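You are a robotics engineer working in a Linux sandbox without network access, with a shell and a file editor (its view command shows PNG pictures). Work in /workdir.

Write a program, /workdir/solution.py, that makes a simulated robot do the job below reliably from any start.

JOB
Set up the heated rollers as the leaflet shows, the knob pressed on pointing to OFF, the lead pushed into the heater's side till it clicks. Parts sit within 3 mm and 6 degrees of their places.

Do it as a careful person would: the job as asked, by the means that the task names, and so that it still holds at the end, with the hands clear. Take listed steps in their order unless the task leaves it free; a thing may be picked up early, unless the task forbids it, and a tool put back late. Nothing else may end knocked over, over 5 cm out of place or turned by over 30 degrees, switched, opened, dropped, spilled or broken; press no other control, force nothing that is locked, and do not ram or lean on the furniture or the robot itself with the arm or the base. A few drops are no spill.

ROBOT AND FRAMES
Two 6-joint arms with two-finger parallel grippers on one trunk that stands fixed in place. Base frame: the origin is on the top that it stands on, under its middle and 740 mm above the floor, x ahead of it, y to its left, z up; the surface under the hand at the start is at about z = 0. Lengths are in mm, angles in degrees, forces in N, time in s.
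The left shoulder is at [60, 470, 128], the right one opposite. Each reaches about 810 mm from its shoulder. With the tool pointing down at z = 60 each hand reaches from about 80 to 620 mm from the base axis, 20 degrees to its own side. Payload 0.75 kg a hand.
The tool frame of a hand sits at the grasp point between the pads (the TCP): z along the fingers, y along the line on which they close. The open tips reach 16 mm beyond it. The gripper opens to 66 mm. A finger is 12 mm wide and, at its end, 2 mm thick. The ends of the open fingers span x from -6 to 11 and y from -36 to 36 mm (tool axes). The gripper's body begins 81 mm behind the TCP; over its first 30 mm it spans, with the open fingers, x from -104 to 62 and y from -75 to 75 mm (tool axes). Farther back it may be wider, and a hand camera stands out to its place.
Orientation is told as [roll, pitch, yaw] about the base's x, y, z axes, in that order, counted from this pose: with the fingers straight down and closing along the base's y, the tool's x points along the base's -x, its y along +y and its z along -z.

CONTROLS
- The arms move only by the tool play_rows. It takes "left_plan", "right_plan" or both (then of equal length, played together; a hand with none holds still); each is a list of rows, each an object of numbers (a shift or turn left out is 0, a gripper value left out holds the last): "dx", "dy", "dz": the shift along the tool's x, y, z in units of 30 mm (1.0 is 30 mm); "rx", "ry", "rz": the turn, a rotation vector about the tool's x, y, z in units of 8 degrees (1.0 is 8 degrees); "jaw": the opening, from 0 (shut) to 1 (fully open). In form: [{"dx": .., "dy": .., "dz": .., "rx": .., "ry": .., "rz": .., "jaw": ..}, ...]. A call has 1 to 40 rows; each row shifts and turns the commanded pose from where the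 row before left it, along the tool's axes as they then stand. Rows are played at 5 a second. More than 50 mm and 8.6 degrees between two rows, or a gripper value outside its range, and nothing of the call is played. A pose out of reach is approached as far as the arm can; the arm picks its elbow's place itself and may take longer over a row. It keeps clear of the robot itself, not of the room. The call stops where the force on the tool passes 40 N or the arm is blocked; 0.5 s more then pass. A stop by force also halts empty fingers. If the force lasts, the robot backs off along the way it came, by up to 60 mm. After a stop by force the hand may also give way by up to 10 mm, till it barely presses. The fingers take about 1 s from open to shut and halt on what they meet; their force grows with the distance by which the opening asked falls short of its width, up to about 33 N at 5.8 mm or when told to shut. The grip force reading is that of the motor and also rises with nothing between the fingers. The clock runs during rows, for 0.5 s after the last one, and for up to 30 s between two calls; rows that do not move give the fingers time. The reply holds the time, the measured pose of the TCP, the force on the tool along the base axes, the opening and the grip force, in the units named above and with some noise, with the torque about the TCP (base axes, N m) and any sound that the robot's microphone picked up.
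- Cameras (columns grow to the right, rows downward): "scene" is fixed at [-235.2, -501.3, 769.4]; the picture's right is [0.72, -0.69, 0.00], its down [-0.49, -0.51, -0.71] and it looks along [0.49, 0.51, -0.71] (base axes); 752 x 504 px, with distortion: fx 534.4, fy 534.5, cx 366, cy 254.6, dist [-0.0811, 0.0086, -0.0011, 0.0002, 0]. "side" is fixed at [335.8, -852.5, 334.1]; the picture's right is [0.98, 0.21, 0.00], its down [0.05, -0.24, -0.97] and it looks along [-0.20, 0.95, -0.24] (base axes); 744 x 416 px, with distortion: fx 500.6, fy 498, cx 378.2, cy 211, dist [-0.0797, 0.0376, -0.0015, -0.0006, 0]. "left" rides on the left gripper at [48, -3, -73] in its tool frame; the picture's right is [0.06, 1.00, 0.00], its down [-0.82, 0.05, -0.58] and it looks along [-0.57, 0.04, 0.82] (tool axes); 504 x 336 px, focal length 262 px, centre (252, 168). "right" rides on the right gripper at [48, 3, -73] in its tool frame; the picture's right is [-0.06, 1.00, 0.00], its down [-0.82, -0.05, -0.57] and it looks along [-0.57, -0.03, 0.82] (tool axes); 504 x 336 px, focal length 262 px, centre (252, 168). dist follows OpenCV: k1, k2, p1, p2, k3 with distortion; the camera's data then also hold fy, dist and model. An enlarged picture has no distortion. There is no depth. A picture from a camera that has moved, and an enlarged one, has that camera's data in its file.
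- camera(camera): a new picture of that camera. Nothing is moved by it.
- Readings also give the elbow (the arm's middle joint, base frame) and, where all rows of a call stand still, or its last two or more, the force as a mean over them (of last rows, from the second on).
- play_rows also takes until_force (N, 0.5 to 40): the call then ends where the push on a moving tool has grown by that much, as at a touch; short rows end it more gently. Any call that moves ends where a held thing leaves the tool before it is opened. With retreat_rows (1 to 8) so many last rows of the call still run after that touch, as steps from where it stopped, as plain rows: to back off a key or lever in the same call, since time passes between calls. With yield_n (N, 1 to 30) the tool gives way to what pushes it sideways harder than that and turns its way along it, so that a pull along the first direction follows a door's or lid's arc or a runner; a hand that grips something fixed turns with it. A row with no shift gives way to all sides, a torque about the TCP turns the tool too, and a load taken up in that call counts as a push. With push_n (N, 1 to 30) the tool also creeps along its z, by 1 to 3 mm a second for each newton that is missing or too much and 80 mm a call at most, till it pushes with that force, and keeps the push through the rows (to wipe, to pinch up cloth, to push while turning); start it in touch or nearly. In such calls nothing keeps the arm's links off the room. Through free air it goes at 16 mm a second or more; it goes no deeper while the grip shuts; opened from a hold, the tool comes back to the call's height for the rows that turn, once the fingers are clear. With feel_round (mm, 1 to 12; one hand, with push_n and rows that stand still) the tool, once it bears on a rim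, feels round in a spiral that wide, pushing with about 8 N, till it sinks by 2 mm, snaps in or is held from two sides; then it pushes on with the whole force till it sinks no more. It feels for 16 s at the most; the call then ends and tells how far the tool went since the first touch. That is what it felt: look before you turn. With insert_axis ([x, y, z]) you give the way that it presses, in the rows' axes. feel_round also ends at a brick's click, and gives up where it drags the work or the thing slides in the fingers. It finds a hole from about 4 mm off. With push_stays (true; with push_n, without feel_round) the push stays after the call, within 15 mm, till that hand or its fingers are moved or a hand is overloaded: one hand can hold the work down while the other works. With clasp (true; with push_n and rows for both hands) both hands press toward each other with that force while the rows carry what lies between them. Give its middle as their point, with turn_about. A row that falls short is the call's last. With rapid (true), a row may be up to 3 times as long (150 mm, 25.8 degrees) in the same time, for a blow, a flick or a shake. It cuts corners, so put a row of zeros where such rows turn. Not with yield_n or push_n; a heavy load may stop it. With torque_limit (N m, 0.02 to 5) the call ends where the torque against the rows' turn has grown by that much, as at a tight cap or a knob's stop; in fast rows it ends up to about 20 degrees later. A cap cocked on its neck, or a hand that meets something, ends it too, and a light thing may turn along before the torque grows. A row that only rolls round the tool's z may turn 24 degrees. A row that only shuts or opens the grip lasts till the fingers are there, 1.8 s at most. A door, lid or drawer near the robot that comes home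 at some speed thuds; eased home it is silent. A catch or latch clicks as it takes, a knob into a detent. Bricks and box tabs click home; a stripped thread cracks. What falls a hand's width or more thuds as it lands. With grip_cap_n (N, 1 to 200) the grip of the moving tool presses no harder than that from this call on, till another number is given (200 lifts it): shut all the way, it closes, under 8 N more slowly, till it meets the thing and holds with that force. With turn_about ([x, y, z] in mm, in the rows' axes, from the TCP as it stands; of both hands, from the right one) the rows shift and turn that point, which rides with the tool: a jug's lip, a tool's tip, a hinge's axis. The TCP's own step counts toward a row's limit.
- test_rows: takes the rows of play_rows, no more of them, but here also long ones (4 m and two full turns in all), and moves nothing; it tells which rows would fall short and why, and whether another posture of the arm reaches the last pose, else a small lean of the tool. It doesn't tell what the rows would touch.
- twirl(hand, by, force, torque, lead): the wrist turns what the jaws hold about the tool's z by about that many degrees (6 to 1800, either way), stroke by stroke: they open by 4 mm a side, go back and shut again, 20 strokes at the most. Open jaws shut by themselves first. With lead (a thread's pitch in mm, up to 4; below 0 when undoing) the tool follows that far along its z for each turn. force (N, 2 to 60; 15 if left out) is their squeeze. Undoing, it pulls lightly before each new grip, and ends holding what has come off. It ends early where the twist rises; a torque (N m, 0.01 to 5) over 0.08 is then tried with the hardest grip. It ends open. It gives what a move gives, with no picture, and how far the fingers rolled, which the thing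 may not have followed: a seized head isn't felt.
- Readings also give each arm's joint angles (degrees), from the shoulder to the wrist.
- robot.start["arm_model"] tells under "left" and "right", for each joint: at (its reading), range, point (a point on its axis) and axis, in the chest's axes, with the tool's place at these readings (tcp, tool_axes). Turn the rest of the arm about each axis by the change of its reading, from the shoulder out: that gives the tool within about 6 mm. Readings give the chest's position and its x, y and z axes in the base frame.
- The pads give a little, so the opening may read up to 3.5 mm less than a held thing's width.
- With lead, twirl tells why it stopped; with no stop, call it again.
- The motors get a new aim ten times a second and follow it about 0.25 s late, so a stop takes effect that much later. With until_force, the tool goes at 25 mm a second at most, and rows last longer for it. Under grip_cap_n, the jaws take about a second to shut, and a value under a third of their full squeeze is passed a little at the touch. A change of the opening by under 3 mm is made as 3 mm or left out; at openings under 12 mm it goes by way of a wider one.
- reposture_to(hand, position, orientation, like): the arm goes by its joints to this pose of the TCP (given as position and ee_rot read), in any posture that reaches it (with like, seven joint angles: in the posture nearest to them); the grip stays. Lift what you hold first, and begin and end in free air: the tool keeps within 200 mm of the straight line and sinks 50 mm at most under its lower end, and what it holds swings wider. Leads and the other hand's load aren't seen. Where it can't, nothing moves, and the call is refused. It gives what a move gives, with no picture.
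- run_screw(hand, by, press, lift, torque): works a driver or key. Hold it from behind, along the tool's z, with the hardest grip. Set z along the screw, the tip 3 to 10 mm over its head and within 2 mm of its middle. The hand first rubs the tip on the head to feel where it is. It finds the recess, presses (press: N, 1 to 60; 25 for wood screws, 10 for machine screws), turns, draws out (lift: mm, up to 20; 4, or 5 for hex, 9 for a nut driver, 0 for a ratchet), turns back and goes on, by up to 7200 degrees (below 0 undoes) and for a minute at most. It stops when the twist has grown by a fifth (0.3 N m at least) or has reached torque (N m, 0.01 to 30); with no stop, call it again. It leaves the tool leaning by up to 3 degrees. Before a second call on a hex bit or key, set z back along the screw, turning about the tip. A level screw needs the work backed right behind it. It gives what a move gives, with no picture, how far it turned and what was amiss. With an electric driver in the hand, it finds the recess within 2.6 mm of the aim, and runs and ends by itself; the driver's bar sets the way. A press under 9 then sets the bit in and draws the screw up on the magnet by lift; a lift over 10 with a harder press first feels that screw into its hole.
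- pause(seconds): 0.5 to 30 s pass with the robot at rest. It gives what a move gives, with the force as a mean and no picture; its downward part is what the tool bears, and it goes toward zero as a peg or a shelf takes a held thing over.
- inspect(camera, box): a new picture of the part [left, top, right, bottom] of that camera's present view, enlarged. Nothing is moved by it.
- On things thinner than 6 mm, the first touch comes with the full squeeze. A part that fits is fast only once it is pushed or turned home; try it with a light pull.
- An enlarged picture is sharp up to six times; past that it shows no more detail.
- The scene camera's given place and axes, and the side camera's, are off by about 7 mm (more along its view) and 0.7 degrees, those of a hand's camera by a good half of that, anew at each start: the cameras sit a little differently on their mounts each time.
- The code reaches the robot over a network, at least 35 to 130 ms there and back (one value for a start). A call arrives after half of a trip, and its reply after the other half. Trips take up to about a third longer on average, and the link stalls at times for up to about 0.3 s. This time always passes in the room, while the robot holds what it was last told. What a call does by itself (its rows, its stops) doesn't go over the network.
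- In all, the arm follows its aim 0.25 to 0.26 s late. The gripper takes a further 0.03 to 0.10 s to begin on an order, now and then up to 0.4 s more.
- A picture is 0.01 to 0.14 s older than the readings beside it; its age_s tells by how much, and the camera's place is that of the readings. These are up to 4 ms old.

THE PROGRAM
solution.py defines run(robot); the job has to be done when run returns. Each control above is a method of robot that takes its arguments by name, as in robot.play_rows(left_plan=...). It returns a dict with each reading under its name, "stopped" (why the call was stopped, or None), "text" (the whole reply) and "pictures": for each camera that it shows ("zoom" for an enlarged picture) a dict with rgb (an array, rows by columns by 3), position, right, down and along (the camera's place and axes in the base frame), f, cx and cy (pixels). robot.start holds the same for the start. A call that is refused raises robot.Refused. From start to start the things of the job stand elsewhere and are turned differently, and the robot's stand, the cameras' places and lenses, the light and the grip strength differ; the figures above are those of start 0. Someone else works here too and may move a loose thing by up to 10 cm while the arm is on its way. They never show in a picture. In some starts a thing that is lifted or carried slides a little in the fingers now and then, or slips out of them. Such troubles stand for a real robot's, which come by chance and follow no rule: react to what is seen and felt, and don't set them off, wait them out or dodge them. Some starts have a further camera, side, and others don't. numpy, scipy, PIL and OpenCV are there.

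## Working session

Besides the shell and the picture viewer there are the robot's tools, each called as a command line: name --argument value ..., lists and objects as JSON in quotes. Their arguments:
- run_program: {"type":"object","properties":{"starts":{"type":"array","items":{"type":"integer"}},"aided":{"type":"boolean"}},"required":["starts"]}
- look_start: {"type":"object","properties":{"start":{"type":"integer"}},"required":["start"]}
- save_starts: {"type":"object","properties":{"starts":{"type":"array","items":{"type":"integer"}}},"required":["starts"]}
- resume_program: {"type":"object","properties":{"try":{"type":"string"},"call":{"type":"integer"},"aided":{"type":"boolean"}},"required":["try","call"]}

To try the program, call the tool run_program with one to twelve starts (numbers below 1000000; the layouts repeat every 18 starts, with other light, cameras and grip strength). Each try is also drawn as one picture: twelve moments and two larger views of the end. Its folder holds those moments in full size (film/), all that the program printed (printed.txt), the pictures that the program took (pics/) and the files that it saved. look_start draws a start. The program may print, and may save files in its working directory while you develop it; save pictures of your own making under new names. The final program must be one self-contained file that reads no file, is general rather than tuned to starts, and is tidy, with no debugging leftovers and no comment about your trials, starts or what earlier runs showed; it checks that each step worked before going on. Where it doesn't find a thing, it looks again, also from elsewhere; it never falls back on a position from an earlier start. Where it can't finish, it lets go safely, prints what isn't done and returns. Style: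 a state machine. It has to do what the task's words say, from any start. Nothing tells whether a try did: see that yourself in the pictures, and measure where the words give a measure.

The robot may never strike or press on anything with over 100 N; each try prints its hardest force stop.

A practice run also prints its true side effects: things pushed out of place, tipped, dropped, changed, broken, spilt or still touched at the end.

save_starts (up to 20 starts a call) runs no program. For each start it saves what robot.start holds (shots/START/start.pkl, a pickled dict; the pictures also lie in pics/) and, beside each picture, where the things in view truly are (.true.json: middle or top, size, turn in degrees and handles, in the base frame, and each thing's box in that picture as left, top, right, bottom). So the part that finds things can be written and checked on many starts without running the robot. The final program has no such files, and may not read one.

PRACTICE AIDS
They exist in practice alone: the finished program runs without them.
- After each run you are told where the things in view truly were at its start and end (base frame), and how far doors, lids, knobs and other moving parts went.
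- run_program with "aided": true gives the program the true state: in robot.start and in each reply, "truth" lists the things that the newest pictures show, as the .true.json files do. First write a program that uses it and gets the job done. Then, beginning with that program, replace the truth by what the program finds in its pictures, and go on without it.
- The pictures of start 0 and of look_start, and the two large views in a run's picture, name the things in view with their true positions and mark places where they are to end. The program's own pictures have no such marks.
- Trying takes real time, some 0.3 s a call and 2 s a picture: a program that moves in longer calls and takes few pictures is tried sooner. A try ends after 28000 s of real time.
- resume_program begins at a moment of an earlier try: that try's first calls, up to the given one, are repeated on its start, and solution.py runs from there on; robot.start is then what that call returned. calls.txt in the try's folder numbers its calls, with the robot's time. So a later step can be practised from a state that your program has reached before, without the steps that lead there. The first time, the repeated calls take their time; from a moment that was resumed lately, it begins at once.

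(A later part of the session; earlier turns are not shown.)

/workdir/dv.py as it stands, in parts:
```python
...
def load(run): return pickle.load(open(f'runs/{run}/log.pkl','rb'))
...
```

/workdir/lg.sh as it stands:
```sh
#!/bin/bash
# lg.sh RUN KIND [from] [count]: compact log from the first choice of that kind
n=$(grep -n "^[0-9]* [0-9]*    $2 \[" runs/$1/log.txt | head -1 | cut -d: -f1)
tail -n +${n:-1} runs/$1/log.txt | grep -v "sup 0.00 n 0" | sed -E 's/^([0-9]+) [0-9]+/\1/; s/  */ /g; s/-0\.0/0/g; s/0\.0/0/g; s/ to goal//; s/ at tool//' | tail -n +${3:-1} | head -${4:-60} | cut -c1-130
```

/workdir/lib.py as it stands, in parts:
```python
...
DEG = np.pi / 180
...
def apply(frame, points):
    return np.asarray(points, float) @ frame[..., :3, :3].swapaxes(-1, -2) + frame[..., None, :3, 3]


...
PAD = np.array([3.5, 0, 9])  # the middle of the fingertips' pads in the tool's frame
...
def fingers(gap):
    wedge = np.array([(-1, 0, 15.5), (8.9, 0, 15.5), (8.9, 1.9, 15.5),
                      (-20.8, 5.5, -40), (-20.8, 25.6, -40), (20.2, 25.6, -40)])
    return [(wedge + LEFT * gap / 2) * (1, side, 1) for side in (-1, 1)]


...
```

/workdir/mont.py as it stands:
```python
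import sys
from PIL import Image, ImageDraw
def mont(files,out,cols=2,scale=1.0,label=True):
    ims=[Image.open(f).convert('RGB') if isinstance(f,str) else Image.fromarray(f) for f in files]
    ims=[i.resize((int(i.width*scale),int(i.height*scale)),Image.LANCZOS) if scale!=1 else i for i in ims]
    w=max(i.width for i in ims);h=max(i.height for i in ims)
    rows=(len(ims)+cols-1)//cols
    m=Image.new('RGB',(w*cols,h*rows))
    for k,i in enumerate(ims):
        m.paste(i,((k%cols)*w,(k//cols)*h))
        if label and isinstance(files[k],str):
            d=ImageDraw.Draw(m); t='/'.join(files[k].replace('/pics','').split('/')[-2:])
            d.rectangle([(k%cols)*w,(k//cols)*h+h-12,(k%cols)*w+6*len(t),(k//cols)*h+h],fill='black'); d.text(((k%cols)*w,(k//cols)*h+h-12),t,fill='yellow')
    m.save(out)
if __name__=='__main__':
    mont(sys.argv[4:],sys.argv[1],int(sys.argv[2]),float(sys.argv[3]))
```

View /workdir/v/a.png

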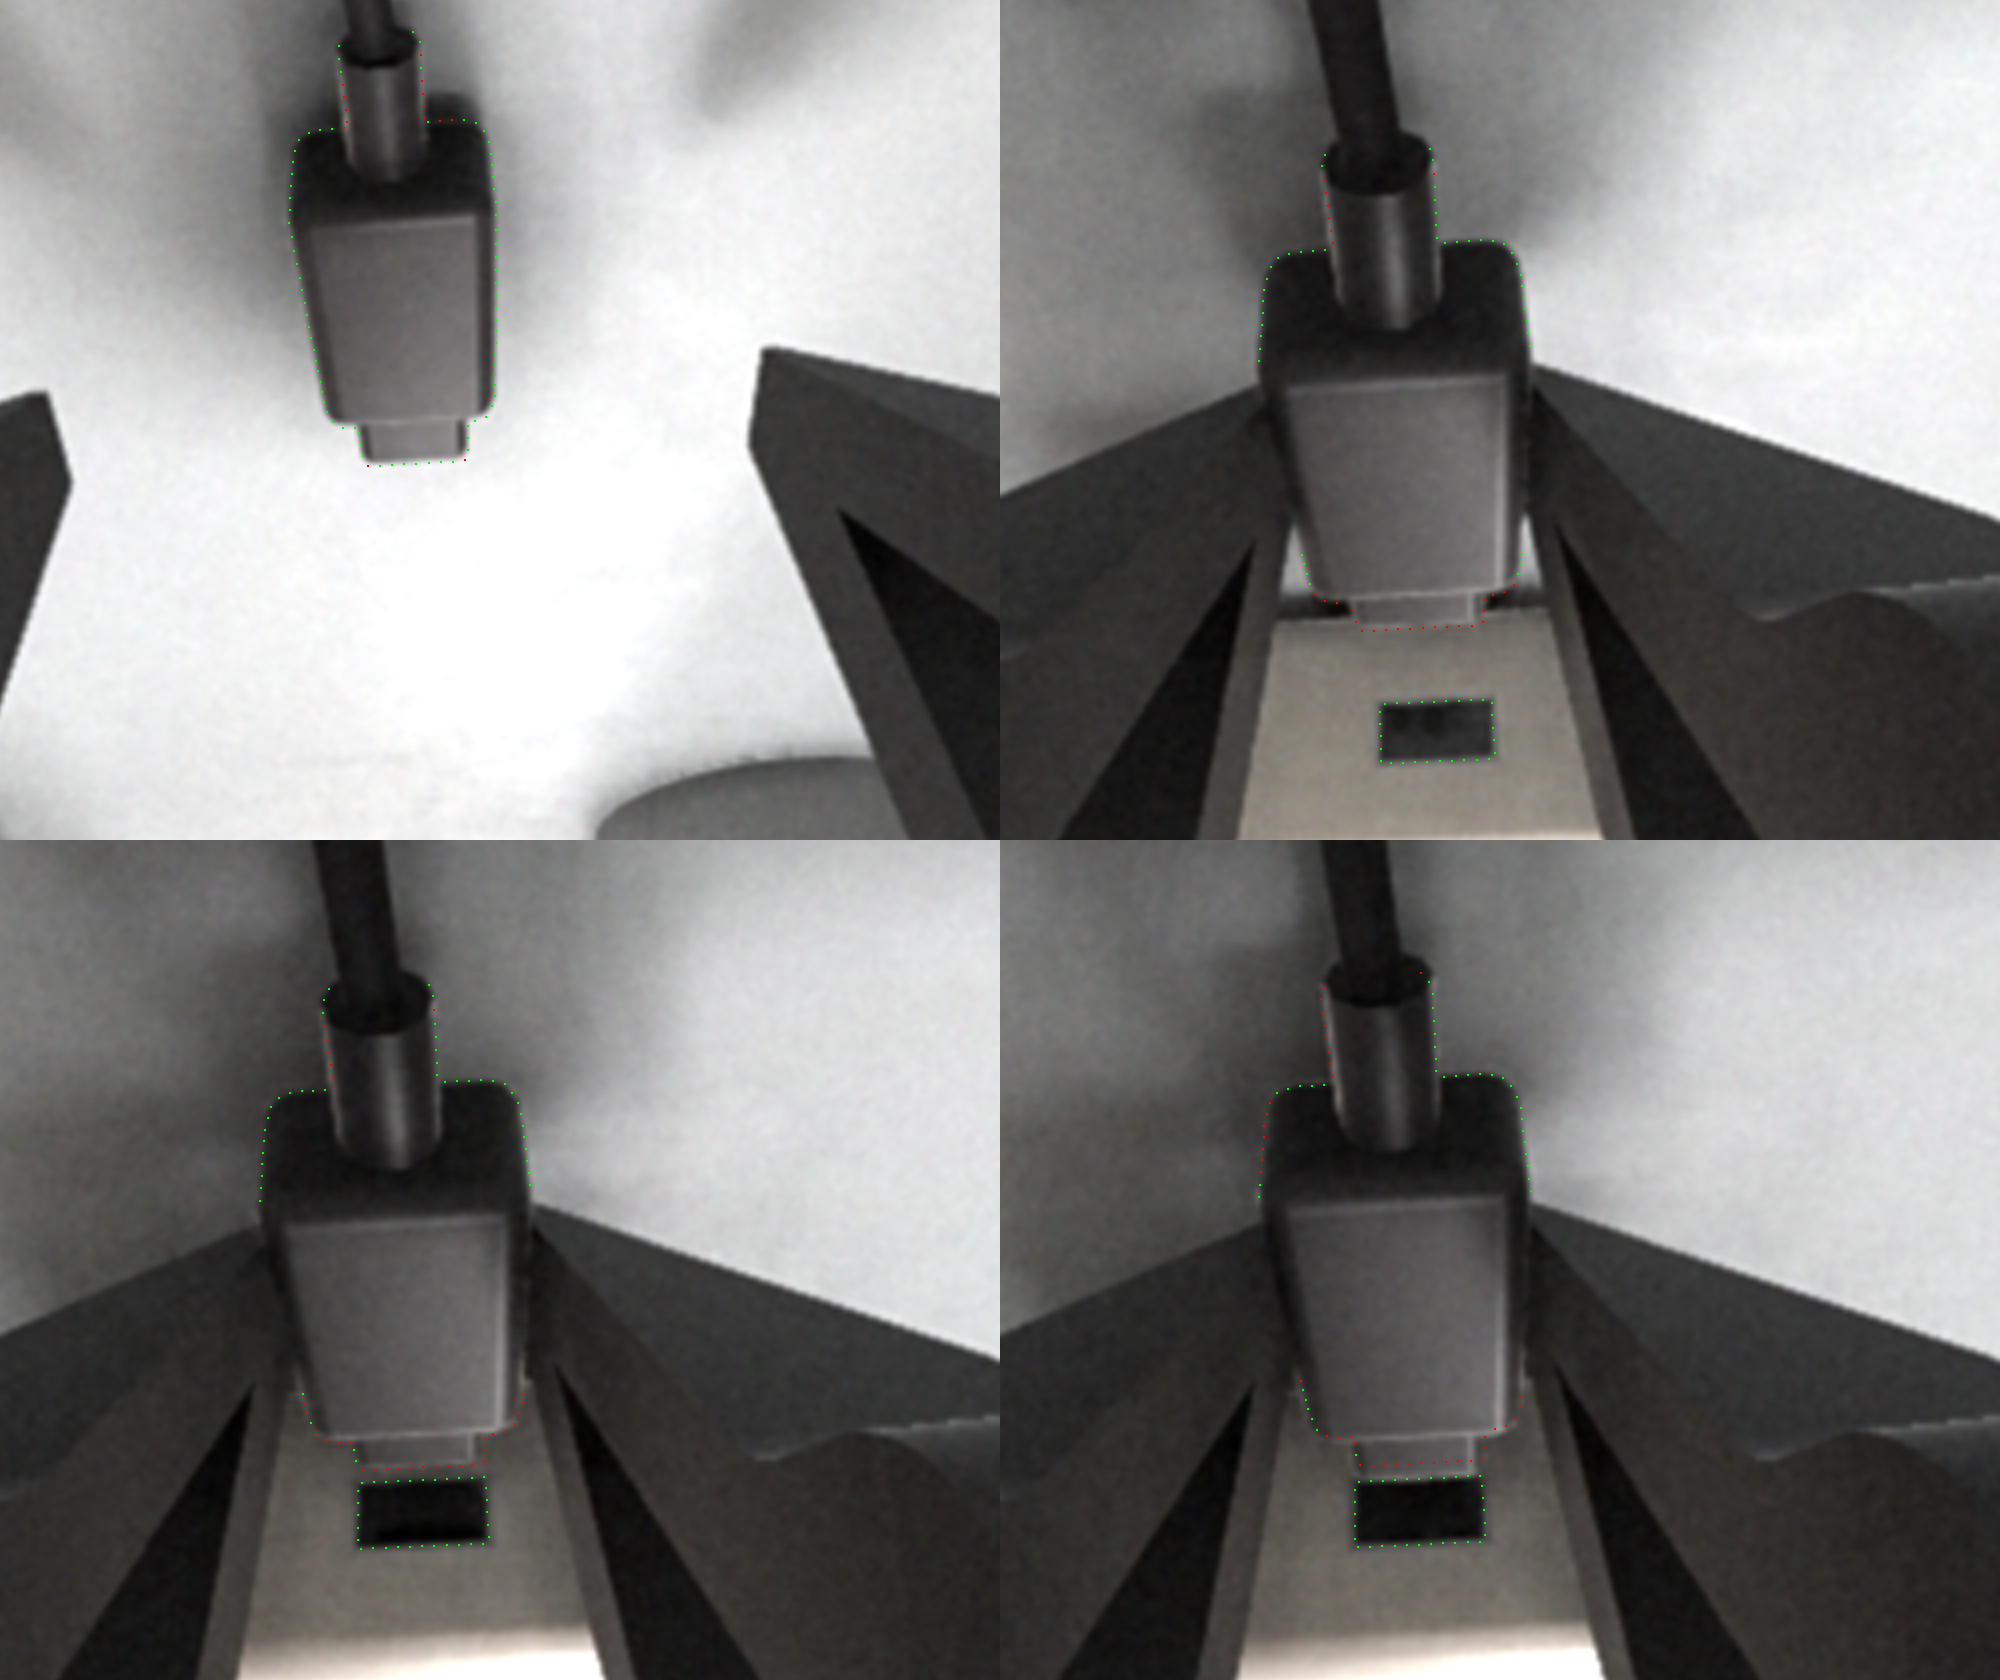

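```bash
cd /workdir && cat > fp.py <<'E'
from dv import *
st,L=load(sys.argv[1]); a,b=int(sys.argv[2]),int(sys.argv[3]); R={e['n']:e['reply'] for e in L if e['k']=='call'}
np.set_printoptions(precision=1)
for e in L:
    if e['k']=='follow' and a<=e['n']<=b:
        p,w=apply(e['tool'],[PAD])[0],apply(e['want'],[PAD])[0]
        print(e['n'],'pad',p,'lag',p-w,'low %.1f'%min(apply(e['tool'],f)[:,2].min() for f in fingers(38)),'F',R[e['n']][e['arm']+'_wrist_force'],'way',e['way'][:3].astype(int),'bias',np.round(e['bias'][:3]/DEG,2).tolist())
E
python fp.py 015_start35 369 375; python fp.py 015_start35 403 408; ./lg.sh 015_start35 lead 1 400 | grep -A22 -m1 "gap 2"; grep -m3 "would meet" runs/015_start23/log.txt | cut -c1-330; grep -c "would meet" runs/01[45]*/log.txt | grep -v ":0"; grep -h HEARD runs/01[45]*/log.txt | grep -v -E "snap|stop|would meet" | cut -c1-200 | head
```

```text
371 pad [-264.8 -210.3   14.9] lag [ 0.1 -0.2 -1.2] low 6.7 F [-0.4, -4.8, 1.8] way [ 1  1 -1] bias [-0.08, 0.03, -0.01]
372 pad [-264.6 -209.8   14.1] lag [ 0.8 -1.9  3.6] low 6.0 F [0.0, -18.4, 16.2] way [ 1  1 -1] bias [-0.12, -0.01, -0.13]
373 pad [-264.4 -209.8   14. ] lag [ 1.1 -1.8  3.5] low 5.9 F [-0.4, -25.4, 22.7] way [ 1  1 -1] bias [0.03, 0.35, -0.26]
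374 pad [-264.4 -209.7   14. ] lag [ 1.1 -1.7  3.5] low 5.9 F [0.0, -25.1, 25.5] way [ 1  1 -1] bias [0.13, 0.66, -0.26]
375 pad [-264.3 -207.6   13.8] lag [1.2 0.3 3.3] low 5.6 F [-0.9, -1.4, 5.2] way [0 0 0] bias [0.23, 0.95, -0.26]
405 pad [-263.8 -210.4   16.2] lag [ 0.9 -0.4  0.1] low 8.1 F [-0.8, -4.8, 1.8] way [ 1  1 -1] bias [0.02, 0.06, -0.1]
406 pad [-263.5 -209.4   13.7] lag [ 1.8 -1.6  3.2] low 5.5 F [0.1, -15.6, 16.6] way [ 1  1 -1] bias [0.08, 0.05, -0.02]
407 pad [-263.2 -209.3   13.6] lag [ 2.  -1.5  3.1] low 5.5 F [2.4, -14.6, 24.3] way [1 1 1] bias [0.2, 0.31, 0.02]
408 pad [-263.7 -209.1   13.7] lag [ 1.6 -1.4  3.2] low 5.6 F [-1.0, -1.6, -0.7] way [0 0 0] bias [0.43, 0.6, -0.07]
528 gap 20.7 33.1
529 mv [-170.1 -90.3 -7.7] lag [0.6 -2.4 -0.3]
530 fit_held lead sup 0.17 seen 0.72 [-0.1 -0.1 -0.2 0 0 0] T-me [2.4 2.6 0.9] tilt 90 yaw 2
530 SLID sup 0.39 [-7.4 -1.6 5.7 -0.6 10.7 0.9] T-me [-0.5 8.0 -3.7] tilt 90 yaw 1
530 CARRY
531 mv [0.4 -46.8 1.6] lag [0.4 3.2 1.6]
532 fit_held lead sup 0.17 seen 0.72 [0 -0.1 -0.2 -0.1 0 0] T-me [2.2 0.9 -1.5] tilt 90 yaw 2
532 SLID sup 0.46 [-6.5 -1.7 5.9 -0.7 6.9 1.2] T-me [0.8 6.5 -6.8] tilt 90 yaw 1
532 sight_heater sup 0.69 n 51 [0.9 1.7 -0.6 0 0 -0.2]
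532 ALIGN
533 mv [1.3 -29.0 -0.8] lag [1.3 -1.0 -0.8]
534 fit_held lead sup 0.34 seen 0.71 [0 0.1 0.1 0 0 0] T-me [1.3 8.8 -6.3] tilt 97 yaw 1
534 SLID sup 0.58 [6.8 -1.6 -6.3 0.1 1.1 1.3] T-me [-0.1 2.0 0.3] tilt 97 yaw -0
534 sight_heater sup 0.83 n 57 [0.1 1.5 -0.4 0 0.1 -0.2]
534 sight_heater sup 0.81 n 56 [0.1 0.1 0 0 0 0]
535 mv [0.6 -18.4 0.8] lag [0.6 0.6 0.8]
536 mv [0 -15.4 0.1] lag [0 0.1 0.1]
537 push [-0.7 -12.3 -3.4] lag [-0.7 -5.3 -3.4] rot [-0.4 0.2 0] F [-5.7 -16.5 4.4] 
537 PRESS
538 push [-0.9 -12.0 -3.0] lag [-0.9 -2.7 -3.0] rot [-0.6 0.1 0] F [0.1 -2.6 -9.9] [0 5.0 0]
539 push [-3.1 -9.2 -2.5] lag [-3.1 -0.2 -2.5] rot [-0.3 -0.2 0.4] F [-1.2 -3.5 -12.8] [0 10 0]
540 push [-4.0 -7.5 -2.6] lag [-4.0 -1.3 -2.6] rot [-0.2 -0.2 0.4] F [-4.8 -12.0 -1.5] [0 15.0 0]
541 push [-3.9 -5.2 -2.5] lag [-3.9 -0.7 -2.5] rot [-0.4 -0.4 0.7] F [-5.9 -19.1 2.2] [0 20 0]
372 558       HEARD ["right hand out of reach, approached as far as the arm can: row 8 (row 8: the arm would meet the robot's body; short by 4.0 mm and 0.0 degrees)"] None
375 561       HEARD ["right hand out of reach, approached as far as the arm can: row 3 (row 3: the arm would meet the robot's body; short by 3.0 mm and 0.0 degrees)"] None
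376 564       HEARD ["right hand out of reach, approached as far as the arm can: row 10 (row 10: the arm would meet the robot's body; short by 3.0 mm and 0.0 degrees)"] None
runs/015_start23/log.txt:22
```

```bash
cd /workdir && ls && wc -l src/*.py
```

```text
an1.py
an2.py
an3.py
an4.py
an5.py
an6.py
an7.py
build.sh
dev.py
dev2.py
dv.py
ed.py
exp1.py
exp_base.py
fake.py
fl.py
fp.py
geo0.py
geo1.py
geo2.py
geo3.py
kin.py
lg.sh
lib.py
mont.py
old
pfit.py
pics
res.py
runs
sh.py
shots
solution.py
src
start0
t1.py
t2.py
t3.py
t4.py
t5.py
t6.py
t7.py
t8.py
t9.py
t_col.py
tab.py
u1.py
u2.py
u3.py
u4.py
u5.py
u6.py
v
vis.py
w1.py
w2.py
w3.py
w4.py
x1.py
   96 src/a_base.py
  104 src/b_shapes.py
  132 src/c_view.py
  285 src/d_arm.py
  125 src/e_find.py
  116 src/f_plan.py
  152 src/g_table.py
  387 src/h_job.py
 1397 total
```

```bash
cd /workdir && cat src/a_base.py src/b_shapes.py
```

```text
"""Sets up the heated roller set in the leaflet's order: pin cup, large, medium and small
rollers, knob, cover, lead.

The heater's known shape is the measuring rule: both arms are calibrated on it, and every part
is measured with the hand's camera before it is gripped, while it is held and after it is let
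go. Poses are 4 x 4 matrices in the frame in which the heater is first found. Lengths are in
mm, angles in radians.
"""
from collections import namedtuple
from dataclasses import dataclass
from itertools import permutations

import cv2
import numpy as np
from scipy.spatial.transform import Rotation

DEG = np.pi / 180
AHEAD, LEFT, UP = np.eye(3)


# ---------------------------------------------------------------- poses, singly or in arrays

def rot(vector):
    vector = np.array(vector, float)
    return Rotation.from_rotvec(vector.reshape(-1, 3)).as_matrix().reshape(vector.shape + (3,))


def pose(position=(0, 0, 0), axes=np.eye(3)):
    result = np.zeros(np.broadcast_shapes(np.shape(position)[:-1], np.shape(axes)[:-2]) + (4, 4))
    result[..., :3, :3], result[..., :3, 3], result[..., 3, 3] = axes, position, 1
    return result


def turn(axis, angle):
    return pose(axes=rot(np.multiply.outer(angle, axis)))


def flat(x, y, z=0.0, yaw=0.0):
    return pose((x, y, z)) @ turn(UP, yaw)


def twist(vector):
    return pose(vector[..., :3], rot(vector[..., 3:]))


def untwist(frame):
    angles = Rotation.from_matrix(frame[..., :3, :3].reshape(-1, 3, 3)).as_rotvec()
    return np.concatenate([frame[..., :3, 3], angles.reshape(frame.shape[:-2] + (3,))], -1)


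def inverse(frame):
    return np.linalg.inv(frame)


def apply(frame, points):
    return np.asarray(points, float) @ frame[..., :3, :3].swapaxes(-1, -2) + frame[..., None, :3, 3]


def shifted(frame, by):
    return pose(by) @ frame


def at_height(frame, z):
    return shifted(frame, np.multiply.outer(z - frame[..., 2, 3], UP))


def standing(frame, z=0.0):
    return flat(*frame[:2, 3], z, yaw_of(frame))


def yaw_of(frame):
    return np.arctan2(frame[..., 1, 0], frame[..., 0, 0])


def lean_of(frame):
    return np.arccos(np.clip(frame[..., 2, 2], -1, 1))


def wrap(angle, period=2 * np.pi):
    return (angle + period / 2) % period - period / 2


def length(vector):
    return np.linalg.norm(vector, axis=-1)


def leeway(mm, degrees):
    """How far a pose may be off, along and about its three axes."""
    return np.maximum(np.r_[np.ones(3) * mm, np.ones(3) * degrees * DEG], 1e-5)


def pointing(yaw, tilt):
    """A tool with its fingers down and closing level, the tips leaning toward the heading yaw."""
    return turn(UP, yaw) @ turn(LEFT, np.pi - tilt)


# ---------------------------------------------------------------- shapes of the things

PINK, PURPLE, TEAL, YELLOW, MAUVE, TINT, DARK, LIGHT = range(8)

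# A convex shape, as its corner points, whose inside stands out in one colour channel. A model is
# a list of shapes, each hiding those after it. Shapes of one channel merge into one outline, and
# a shape without a channel only hides.
Shape = namedtuple("Shape", "points channel")


def lathe(profile, centre=(0, 0), sides=48):
    angle = np.arange(sides) * 2 * np.pi / sides
    return np.concatenate([np.c_[centre[0] + r * np.cos(angle), centre[1] + r * np.sin(angle),
                                 np.full(sides, z)] for r, z in profile])


def block(low, high, rounding=0.0):
    low, high = np.array(low, float) + rounding, np.array(high, float) - rounding
    corners = np.array(list(np.ndindex(2, 2, 2)))
    bulge = rounding * corners[1:] / length(corners[1:])[:, None]
    return np.unique(np.concatenate([np.where(c, high, low) + (2 * c - 1) * bulge for c in corners]), axis=0)


# The heater's frame: origin under its middle, x toward the large posts.
BODY_HALF, BODY_TOP, TRAY_TOP, POST_TOP = (130, 102), 44, 52, 92
TRAY = (28, 0)
SPINDLE = (-107, -50)
INLET = (-94.7, -102, 24)
POSTS = {PINK: [(86, 58), (86, 0), (86, -58)], PURPLE: [(28, 58), (28, -58)],
         TEAL: [(-30, 58), (-30, 0), (-30, -58)]}
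DISC_RADIUS = {PINK: 22.2, PURPLE: 18.6, TEAL: 15.6}
POST_RADIUS = {PINK: 11.2, PURPLE: 8.7, TEAL: 6.2}


def heater_model():
    posts = [(colour, POST_RADIUS[colour], place) for colour in POSTS for place in POSTS[colour]]
    tray = [(TRAY[0] + sx * a, sy * b, z) for sx in (-1, 1) for sy in (-1, 1)
            for z, half in ((50.7, 89.7), (BODY_TOP, 89.2)) for a, b in ((half, 83), (83, half))]
    return ([Shape(lathe([(r - 3.05, POST_TOP)], place, 24), LIGHT) for _, r, place in posts]
            + [Shape(lathe([(r + 1.5, TRAY_TOP), (r + 1.5, POST_TOP)], place, 12), None) for _, r, place in posts]
            + [Shape(lathe([(25, TRAY_TOP), (25, 66)], TRAY, 12), None)]
            + [Shape(lathe([(DISC_RADIUS[colour], TRAY_TOP + 0.2)], place), colour) for colour, _, place in posts]
            + [Shape(np.array(tray), DARK)])


HEATER = heater_model()
BODY = block((-130, -102, 0), (130, 102, BODY_TOP))


@dataclass(eq=False)
class Kind:
    """A sort of part. Its frame lies under its middle, x along the knob's line or the lead's nose."""

    name: str
    colour: int
    radius: float
    height: float
    width: float
    grip_height: float
    period: float  # the turn after which it looks the same; 0 if it is round
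    spot: tuple  # from above, at this height, a disc of this radius differs from this ring
    model: list


def roller(name, colour, r):
    return Kind(name, colour, r, 62, 2 * r, 45, 0, (62, 3, 6, r - 2), [
        Shape(lathe([(4, 62)], sides=24), LIGHT),
        Shape(lathe([(r, 56.7), (r, 60.7), (r - 1.3, 62)]), colour),
        Shape(lathe([(r - 1, 4), (r - 1, 56.7)]), colour),
        Shape(lathe([(r, 0), (r, 4)]), colour)])


LARGE = roller("large roller", PINK, 19)
MEDIUM = roller("medium roller", PURPLE, 15.4)
SMALL = roller("small roller", TEAL, 12.4)
CUP = Kind("pin cup", YELLOW, 18, 50, 36, 35, 0, (50, 13, 15, 18), [
    Shape(lathe([(15, 50)]), DARK),
    Shape(lathe([(18, 0), (18, 50)]), YELLOW)])
KNOB = Kind("knob", MAUVE, 15, 18, 30, 11, 2 * np.pi, (16, 13, 19, 24), [
    Shape(block((2, -1.6, 18.3), (13.6, 1.6, 18.3)), LIGHT),
    Shape(lathe([(14.8, 1), (14.8, 16.6), (13.4, 18)]), MAUVE)])
COVER = Kind("cover", MAUVE, 94, 106, 28, 93, np.pi / 2, (100, 11, 17, 22), [
    Shape(lathe([(13.8, 81), (13.8, 103.7), (11.7, 106)]), MAUVE),
    Shape(block((-94, -94, 0), (94, 94, 81.5), 3), TINT)])
LEAD = Kind("lead", DARK, 28, 16, 22, 10.5, 2 * np.pi, (12, 13, 26, 32), [
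    Shape(block((-16.4, -10.7, 0), (17, 10.7, 16), 2.6), DARK),
    Shape(block((15, -7.25, 4.6), (29, 7.25, 11.4), 0.7), DARK),
    Shape(lathe([(3, -29), (3, -34)], (8, 0), 8)[:, ::-1], None),
    Shape(lathe([(3.85, -15), (3.85, -28.6)], (8, 0), 16)[:, ::-1], DARK)])
ROLLERS = [LARGE, MEDIUM, SMALL]
KINDS = [CUP, *ROLLERS, KNOB, COVER, LEAD]

# Where the parts end in the heater's frame, and from how far out they slide into these seats.
SEATS = {CUP: [flat(*TRAY, TRAY_TOP)], KNOB: [flat(*SPINDLE, BODY_TOP)], COVER: [flat(*TRAY, BODY_TOP)],
         LEAD: [flat(*np.subtract(INLET, (0, 17, 8)), np.pi / 2)],
         **{kind: [flat(*place, TRAY_TOP) for place in POSTS[kind.colour]] for kind in ROLLERS}}
ENTRY = {CUP: 14 * UP, KNOB: 10 * UP, COVER: 8 * UP, LEAD: -12 * AHEAD, **{kind: 40 * UP for kind in ROLLERS}}

# The cover mirrors and shifts what is under it, so then the heater is told by its knob and inlet.
COVERED_HEATER = [Shape(apply(SEATS[KNOB][0], KNOB.model[1].points), MAUVE),
                  Shape(block((-130, -101, BODY_TOP), (130, 102, BODY_TOP)), None),
                  Shape(block((-8.3, 0, -4.8), (8.3, 0, 4.8)) + INLET, DARK)]
```

```bash
cd /workdir && cat src/d_arm.py
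```

```text
# ---------------------------------------------------------------- the arm's geometry

UPPER_ARM, FOREARM, HAND = (59.55, 0, 300), 300, 199.75
JOINT_AXES = np.array([UP, LEFT, LEFT, UP, LEFT, UP])
JOINT_STEPS = pose([(0, 0, 0), (0, 0, 0), UPPER_ARM, (0, 0, 0), (0, 0, FOREARM), (0, 0, HAND)])
# Weights in N that hang on the joints: the link, the weight and its place on that link.
WEIGHTS = [(1, 7.8, (30, 0, 150)), (2, 3.4, (0, 0, 100)), (3, 3.9, (0, 0, 250)),
           (4, 1.2, (0, 0, 45)), (5, 7.4, (-10, 0, -90))]
SOFTNESS = np.array([0.25, 0.145, 0.125, 0.35, 0.4, 0.5]) * DEG  # for each N m
OPEN = 66
PAD = np.array([3.5, 0, 9])  # the middle of the fingertips' pads in the tool's frame


def links(joints):
    """The frame of each link from the shoulder; the last one is the tool's."""
    frames = [np.eye(4)]
    for index in range(6):
        frames.append(frames[-1] @ JOINT_STEPS[index] @ turn(JOINT_AXES[index], joints[..., index]))
    return frames[1:]


def forward(joints):
    return links(joints)[-1]


def backward(tool):
    """The joint angles, elbow up, for a tool pose from the shoulder; stretched if out of reach."""
    wrist = tool[..., :3, 3] - HAND * tool[..., :3, 2]
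    upper, kink = length(UPPER_ARM), np.arctan2(UPPER_ARM[0], UPPER_ARM[2])
    span = np.clip(length(wrist), 50, upper + FOREARM - 1e-3)
    swing = np.arctan2(wrist[..., 1], wrist[..., 0])
    elbow = np.arccos((span ** 2 - upper ** 2 - FOREARM ** 2) / (2 * upper * FOREARM)) + kink
    shoulder = (np.arctan2(length(wrist[..., :2]), wrist[..., 2]) - kink
                - np.arccos((upper ** 2 + span ** 2 - FOREARM ** 2) / (2 * upper * span)))
    hand = turn(LEFT, -shoulder - elbow) @ turn(UP, -swing) @ tool
    return np.stack([swing, shoulder, elbow, np.arctan2(hand[..., 1, 2], hand[..., 0, 2]),
                     lean_of(hand), np.arctan2(hand[..., 2, 1], -hand[..., 2, 0])], -1)


def gravity_torques(joints):
    frames, torques = links(joints), np.zeros(joints.shape)
    for link, weight, place in WEIGHTS:
        centre = apply(frames[link], [place])[..., 0, :]
        for index in range(1, min(link, 4) + 1):
            moment = np.cross(centre - frames[index][..., :3, 3], -weight * UP) / 1000
            torques[..., index] += (moment * (frames[index][..., :3, :3] @ JOINT_AXES[index])).sum(-1)
    return torques


def trailing(joints, way):
    """How far the soft joints stay behind their aim when they last moved the given way."""
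    torques = gravity_torques(joints)
    friction = np.array([0.14, 0.05, 0.35, 0.1, 0.13, 0.12]) + abs(torques) * (0, 0.1, 0, 0, 0, 0)
    return way * friction * DEG - torques * SOFTNESS


def pressing(joints, force):
    """How far beyond their angles the joints must aim for the pads to press with this force."""
    frames = np.array(links(joints))
    levers = apply(frames[-1], [PAD]) - frames[:, :3, 3]
    return SOFTNESS * np.einsum("ji,jik,jk->j", np.cross(levers, force) / 1000, frames[:, :3, :3], JOINT_AXES)


def fingers(gap):
    wedge = np.array([(-1, 0, 15.5), (8.9, 0, 15.5), (8.9, 1.9, 15.5),
                      (-20.8, 5.5, -40), (-20.8, 25.6, -40), (20.2, 25.6, -40)])
    return [(wedge + LEFT * gap / 2) * (1, side, 1) for side in (-1, 1)]


def finger_screens(gap):
    """What the fingers and their carriages hide from the hand's camera, with a margin."""
    margin = block([-0.7] * 3, [0.7] * 3)
    carriage = block((-27, 5.5 + gap / 2, -62), (24, 80 + gap / 2, -38))
    return ([(wedge[:, None] + margin).reshape(-1, 3) for wedge in fingers(gap)]
            + [carriage * (1, side, 1) for side in (-1, 1)])


class Calibration:
    """Where the tool truly is for given joint readings, learnt from pictures of the heater.

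    Its values are the shoulder's place, the joints' offsets, their give under load, and a
    shift and turn of the tool.
    """

    SPREAD = np.r_[2000, 2000, 4, np.array([90, 2.5, 2.5, 2.5, 2.5, 2.5]) * DEG,
                   np.array([1e-3, 0.2, 0.4, 0.7, 0.7, 1e-3]) * DEG, leeway((1, 1, 3), 0.4)]

    def __init__(self, shoulder):
        self.nominal = np.r_[shoulder, np.zeros(18)]
        self.values = self.nominal.copy()
        self.sightings = []

    def tool(self, joints, values=None):
        values = self.values if values is None else values
        true = joints + values[..., 3:9] + values[..., 9:15] * gravity_torques(joints)
        return shifted(forward(true) @ twist(values[..., 15:]), values[..., :3])

    def joints(self, tool):
        true = backward(turn(UP, -self.values[3]) @ shifted(tool, -self.values[:3])
                        @ inverse(twist(self.values[15:])))
        true[..., 1:] -= self.values[4:9]
        joints = true
        for _ in range(2):
            joints = true - self.values[9:15] * gravity_torques(joints)
        return joints

    def learn(self, joints, tool, information):
        """Adds a sighting of the tool and fits anew, trusting those most that are like this one."""
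        self.sightings.append((joints, inverse(tool), np.linalg.inv(information + np.diag(leeway(200, 60) ** -2))))
        postures, undo, scatter = map(np.array, zip(*self.sightings))
        unlike = 1 + 4 * np.minimum(length((postures - joints) * (1, 1, 1, 1, 1, 0.5)), 1)
        weights = np.linalg.inv(scatter + np.diag(leeway(0.15, 0.04) ** 2) * unlike[:, None, None] ** 2)
        nudges = np.r_[np.zeros((1, 21)), np.eye(21) * 1e-4][:, None]
        for _ in range(12):
            miss = untwist(undo @ self.tool(postures, self.values + nudges))
            slope, miss = (miss[1:] - miss[0]) / 1e-4, miss[0]
            odd = np.einsum("vi,vij,vj->v", miss, weights, miss)
            weighted = np.einsum("pvi,vij,v->pvj", slope, weights, 1 / (1 + odd / (30 + 3 * np.median(odd))))
            step = np.linalg.solve(
                np.einsum("pvi,qvi->pq", weighted, slope) + np.diag(self.SPREAD ** -2),
                np.einsum("pvi,vi->p", weighted, miss) + (self.values - self.nominal) / self.SPREAD ** 2)
            self.values -= step
            if abs(step).max() < 0.01:
                break


# ---------------------------------------------------------------- moving an arm

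FINGERS_DOWN = np.diag([-1.0, 1, -1])
READ_JOINTS = [0, 1, 3, 4, 5, 6]


class Setback(Exception):
    """A step did not work out; the job looks again and retries."""


class Arm:
    """One arm with its camera. It aims beyond each wanted pose by what the joints will trail."""

    def __init__(self, robot, name):
        self.robot, self.name = robot, name
        self.side = 1 if name == "left" else -1
        self.signs = np.array([-self.side, 1, 1, -self.side, 1, -self.side])
        self.shoulder = np.add(robot.start["chest position"], robot.start["arm_model"][name]["point"][1])
        self.calibration = Calibration(self.shoulder)
        self.aim = None
        self.way, self.bias = np.zeros(6), np.zeros(6)
        self.balance = np.ones(3, np.float32)
        self.clicked = False
        self.read(robot.start)
        picture = robot.start["pictures"][name]
        axes = Rotation.from_matrix(np.c_[picture["right"], picture["down"], picture["along"]]).as_matrix()
        self.mount = inverse(forward(self.joints)) @ pose(picture["position"] - self.shoulder, axes)

    def read(self, reply):
        axes = Rotation.from_euler("xyz", reply[self.name + "_ee_rot"], degrees=True).as_matrix()
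        self.joints = backward(pose(reply[self.name + "_position"] - self.shoulder, axes @ FINGERS_DOWN))
        self.gap = reply[self.name + "_finger_gap"]

    @property
    def tool(self):
        return self.calibration.tool(self.joints)

    def picture(self):
        return self.robot.camera(camera=self.name)["pictures"][self.name]

    def view(self, picture=None, joints=None):
        tool = self.tool if joints is None else self.calibration.tool(joints)
        view = View(picture or self.picture(), tool @ self.mount, self.balance)
        view.hidden = view.mask(apply(tool, points) for points in finger_screens(self.gap))
        return view

    def adjust_camera(self, pictures):
        """Measures the camera's colour cast, and how it sits from the outline of the open fingers."""
        colours = np.concatenate([picture["rgb"][:100:4, ::4].reshape(-1, 3) for picture in pictures]) + 1.0
        colours = colours[colours.max(1) < 250]
        self.balance = np.median(colours.mean(1)[:, None] / colours, 0).clip(0.85, 1.18).astype(np.float32)
        model, fits = [Shape(wedge, DARK) for wedge in fingers(self.gap)], []
        for picture in pictures:
            view = View(picture, self.mount, self.balance)
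            view.hidden[270:] = view.hidden[:, :70] = view.hidden[:, -70:] = 1
            for start in block((-2, -2.5, 0), (2, 2.5, 0)):
                guess = self.mount @ pose(start) @ inverse(self.mount)
                fits.append(fit(view, model, guess, leeway(5, 0.3), (16, 10, 6, 4, 2, 2), self.mount))
        best = max(fits, key=support_of)
        if best.support > 0.6:
            self.mount = inverse(best.frame) @ self.mount

    def learn(self, joints, view, found, heater):
        """Improves the calibration with a fit, about the camera, of the heater at a known pose."""
        axes, place = self.mount[:3, :3].T, self.mount[:3, 3]
        to_camera = np.block([[axes, axes @ np.cross(place, np.eye(3))], [np.zeros((3, 3)), axes]])
        self.calibration.learn(joints, heater @ inverse(found.frame) @ view.frame @ inverse(self.mount),
                               to_camera.T @ found.information @ to_camera)
        view.frame = self.calibration.tool(joints) @ self.mount

    def anchor(self):
        """Sets the aim to a known pose, so that later rows can be reckoned from it."""
        self.way[:] = self.bias[:] = 0
        joints = self.joints + trailing(self.joints, self.way)
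        self.aim = forward(joints)
        angles = Rotation.from_matrix(self.aim[:3, :3] @ FINGERS_DOWN).as_euler("xyz", degrees=True)
        try:
            self.read(self.robot.reposture_to(
                hand=self.name, position=(self.aim[:3, 3] + self.shoulder).tolist(),
                orientation=angles.tolist(), like=np.insert(joints * self.signs / DEG, 2, 0).tolist()))
        except self.robot.Refused:
            pass

    def play(self, rows, **options):
        for first in range(0, len(rows), 40):
            reply = self.robot.play_rows(**{self.name + "_plan": rows[first:first + 40]}, **options)
            self.read(reply)
            self.clicked |= "click" in reply["text"] or "snap" in reply["text"]
            if reply["stopped"]:
                self.way[:] = self.bias[:] = 0
                self.aim = forward(self.joints + trailing(self.joints, self.way))
                raise Setback(f"the {self.name} arm was stopped: {reply['stopped']}")

    def follow(self, path, free=True, force=np.zeros(3)):
        """Plays a row for each set of joint angles. In free air, what is missed corrects the aim."""
        rows, last = [], self.joints
        force = force @ rot(UP * self.calibration.values[3])
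        for joints in path:
            moving = abs(joints - last) > 0.04 * DEG
            self.way = np.where(moving, np.sign(joints - last), self.way)
            last = np.where(moving, joints, last)
            aim = forward(joints + trailing(joints, self.way) + self.bias + pressing(joints, force))
            step = untwist(inverse(self.aim) @ aim)
            count = int(max(length(step[:3]) / 48, length(step[3:]) / (8.4 * DEG))) + 1
            for share in np.arange(count) / count:
                row = np.r_[step[:3] @ rot(step[3:] * share) / 30, step[3:] / (8 * DEG)] / count
                rows.append(dict(zip(("dx", "dy", "dz", "rx", "ry", "rz"), row.tolist())))
            self.aim = aim
        self.play(rows + [{"dx": 0.0}])
        if free:
            self.bias = np.clip(self.bias + 0.45 * (path[-1] - self.joints), -1.5 * DEG, 1.5 * DEG)

    def jaws(self, gap, **options):
        self.play([{"jaw": float(np.clip(gap / OPEN, 0, 1))}], **options)

    def line(self, start, end, pace):
        """Joint angles along a straight way, about pace mm a row and easing in and out."""
        shift = end[:3, 3] - start[:3, 3]
        angles = untwist(inverse(start) @ end)[3:]
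        shares = eased(max(length(shift), 200 * length(angles)) / pace)[:, None]
        return self.calibration.joints(pose(start[:3, 3] + shares * shift, start[:3, :3] @ rot(shares * angles)))

    def move(self, target, pace=15, free=True):
        self.follow(self.line(self.tool, target, pace), free)

    def travel(self, target, height, pace=28):
        """Rises to the height, swings round at no less than that and comes down to the target."""
        start = self.tool
        above, over = (at_height(frame, max(height, frame[2, 3])) for frame in (start, target))
        first, last = self.calibration.joints(np.array([above, over]))
        swing = self.calibration.tool(np.linspace(first, last, 21))
        steps = untwist(inverse(swing[:-1]) @ swing[1:])
        shares = eased(20 * max(length(steps[:, :3]).max(), 260 * length(steps[:, 3:]).max()) / pace)
        swing = at_height(self.calibration.tool(first + shares[:, None] * (last - first)),
                          above[2, 3] + shares * (over[2, 3] - above[2, 3]))
        self.follow(np.r_[self.line(start, above, 0.7 * pace), self.calibration.joints(swing),
                          self.line(over, target, 0.6 * pace)])

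    def settle(self, target, point, tolerance):
        """Corrects in small steps till a point that rides on the tool is within the tolerance."""
        for _ in range(5):
            miss = (apply(target, [point]) - apply(self.tool, [point]))[0]
            if length(miss / tolerance) < 1:
                break
            self.move(target, 3)

    def posture(self, swing, radius, height, yaw, tilt):
        """A tool pose told from the shoulder, in degrees toward the middle of the table."""
        nominal = (turn(UP, -self.side * swing * DEG) @ pose((radius, 0, height - self.shoulder[2]))
                   @ pointing(-self.side * yaw * DEG, tilt * DEG))
        return self.calibration.tool(backward(nominal))


def eased(rows):
    """Shares of a way for at least so many rows, the first and last ones shorter."""
    time = np.linspace(0, 1, int(rows) + 2)[1:]
    return time - 0.5 * np.sin(2 * np.pi * time) / (2 * np.pi)
```

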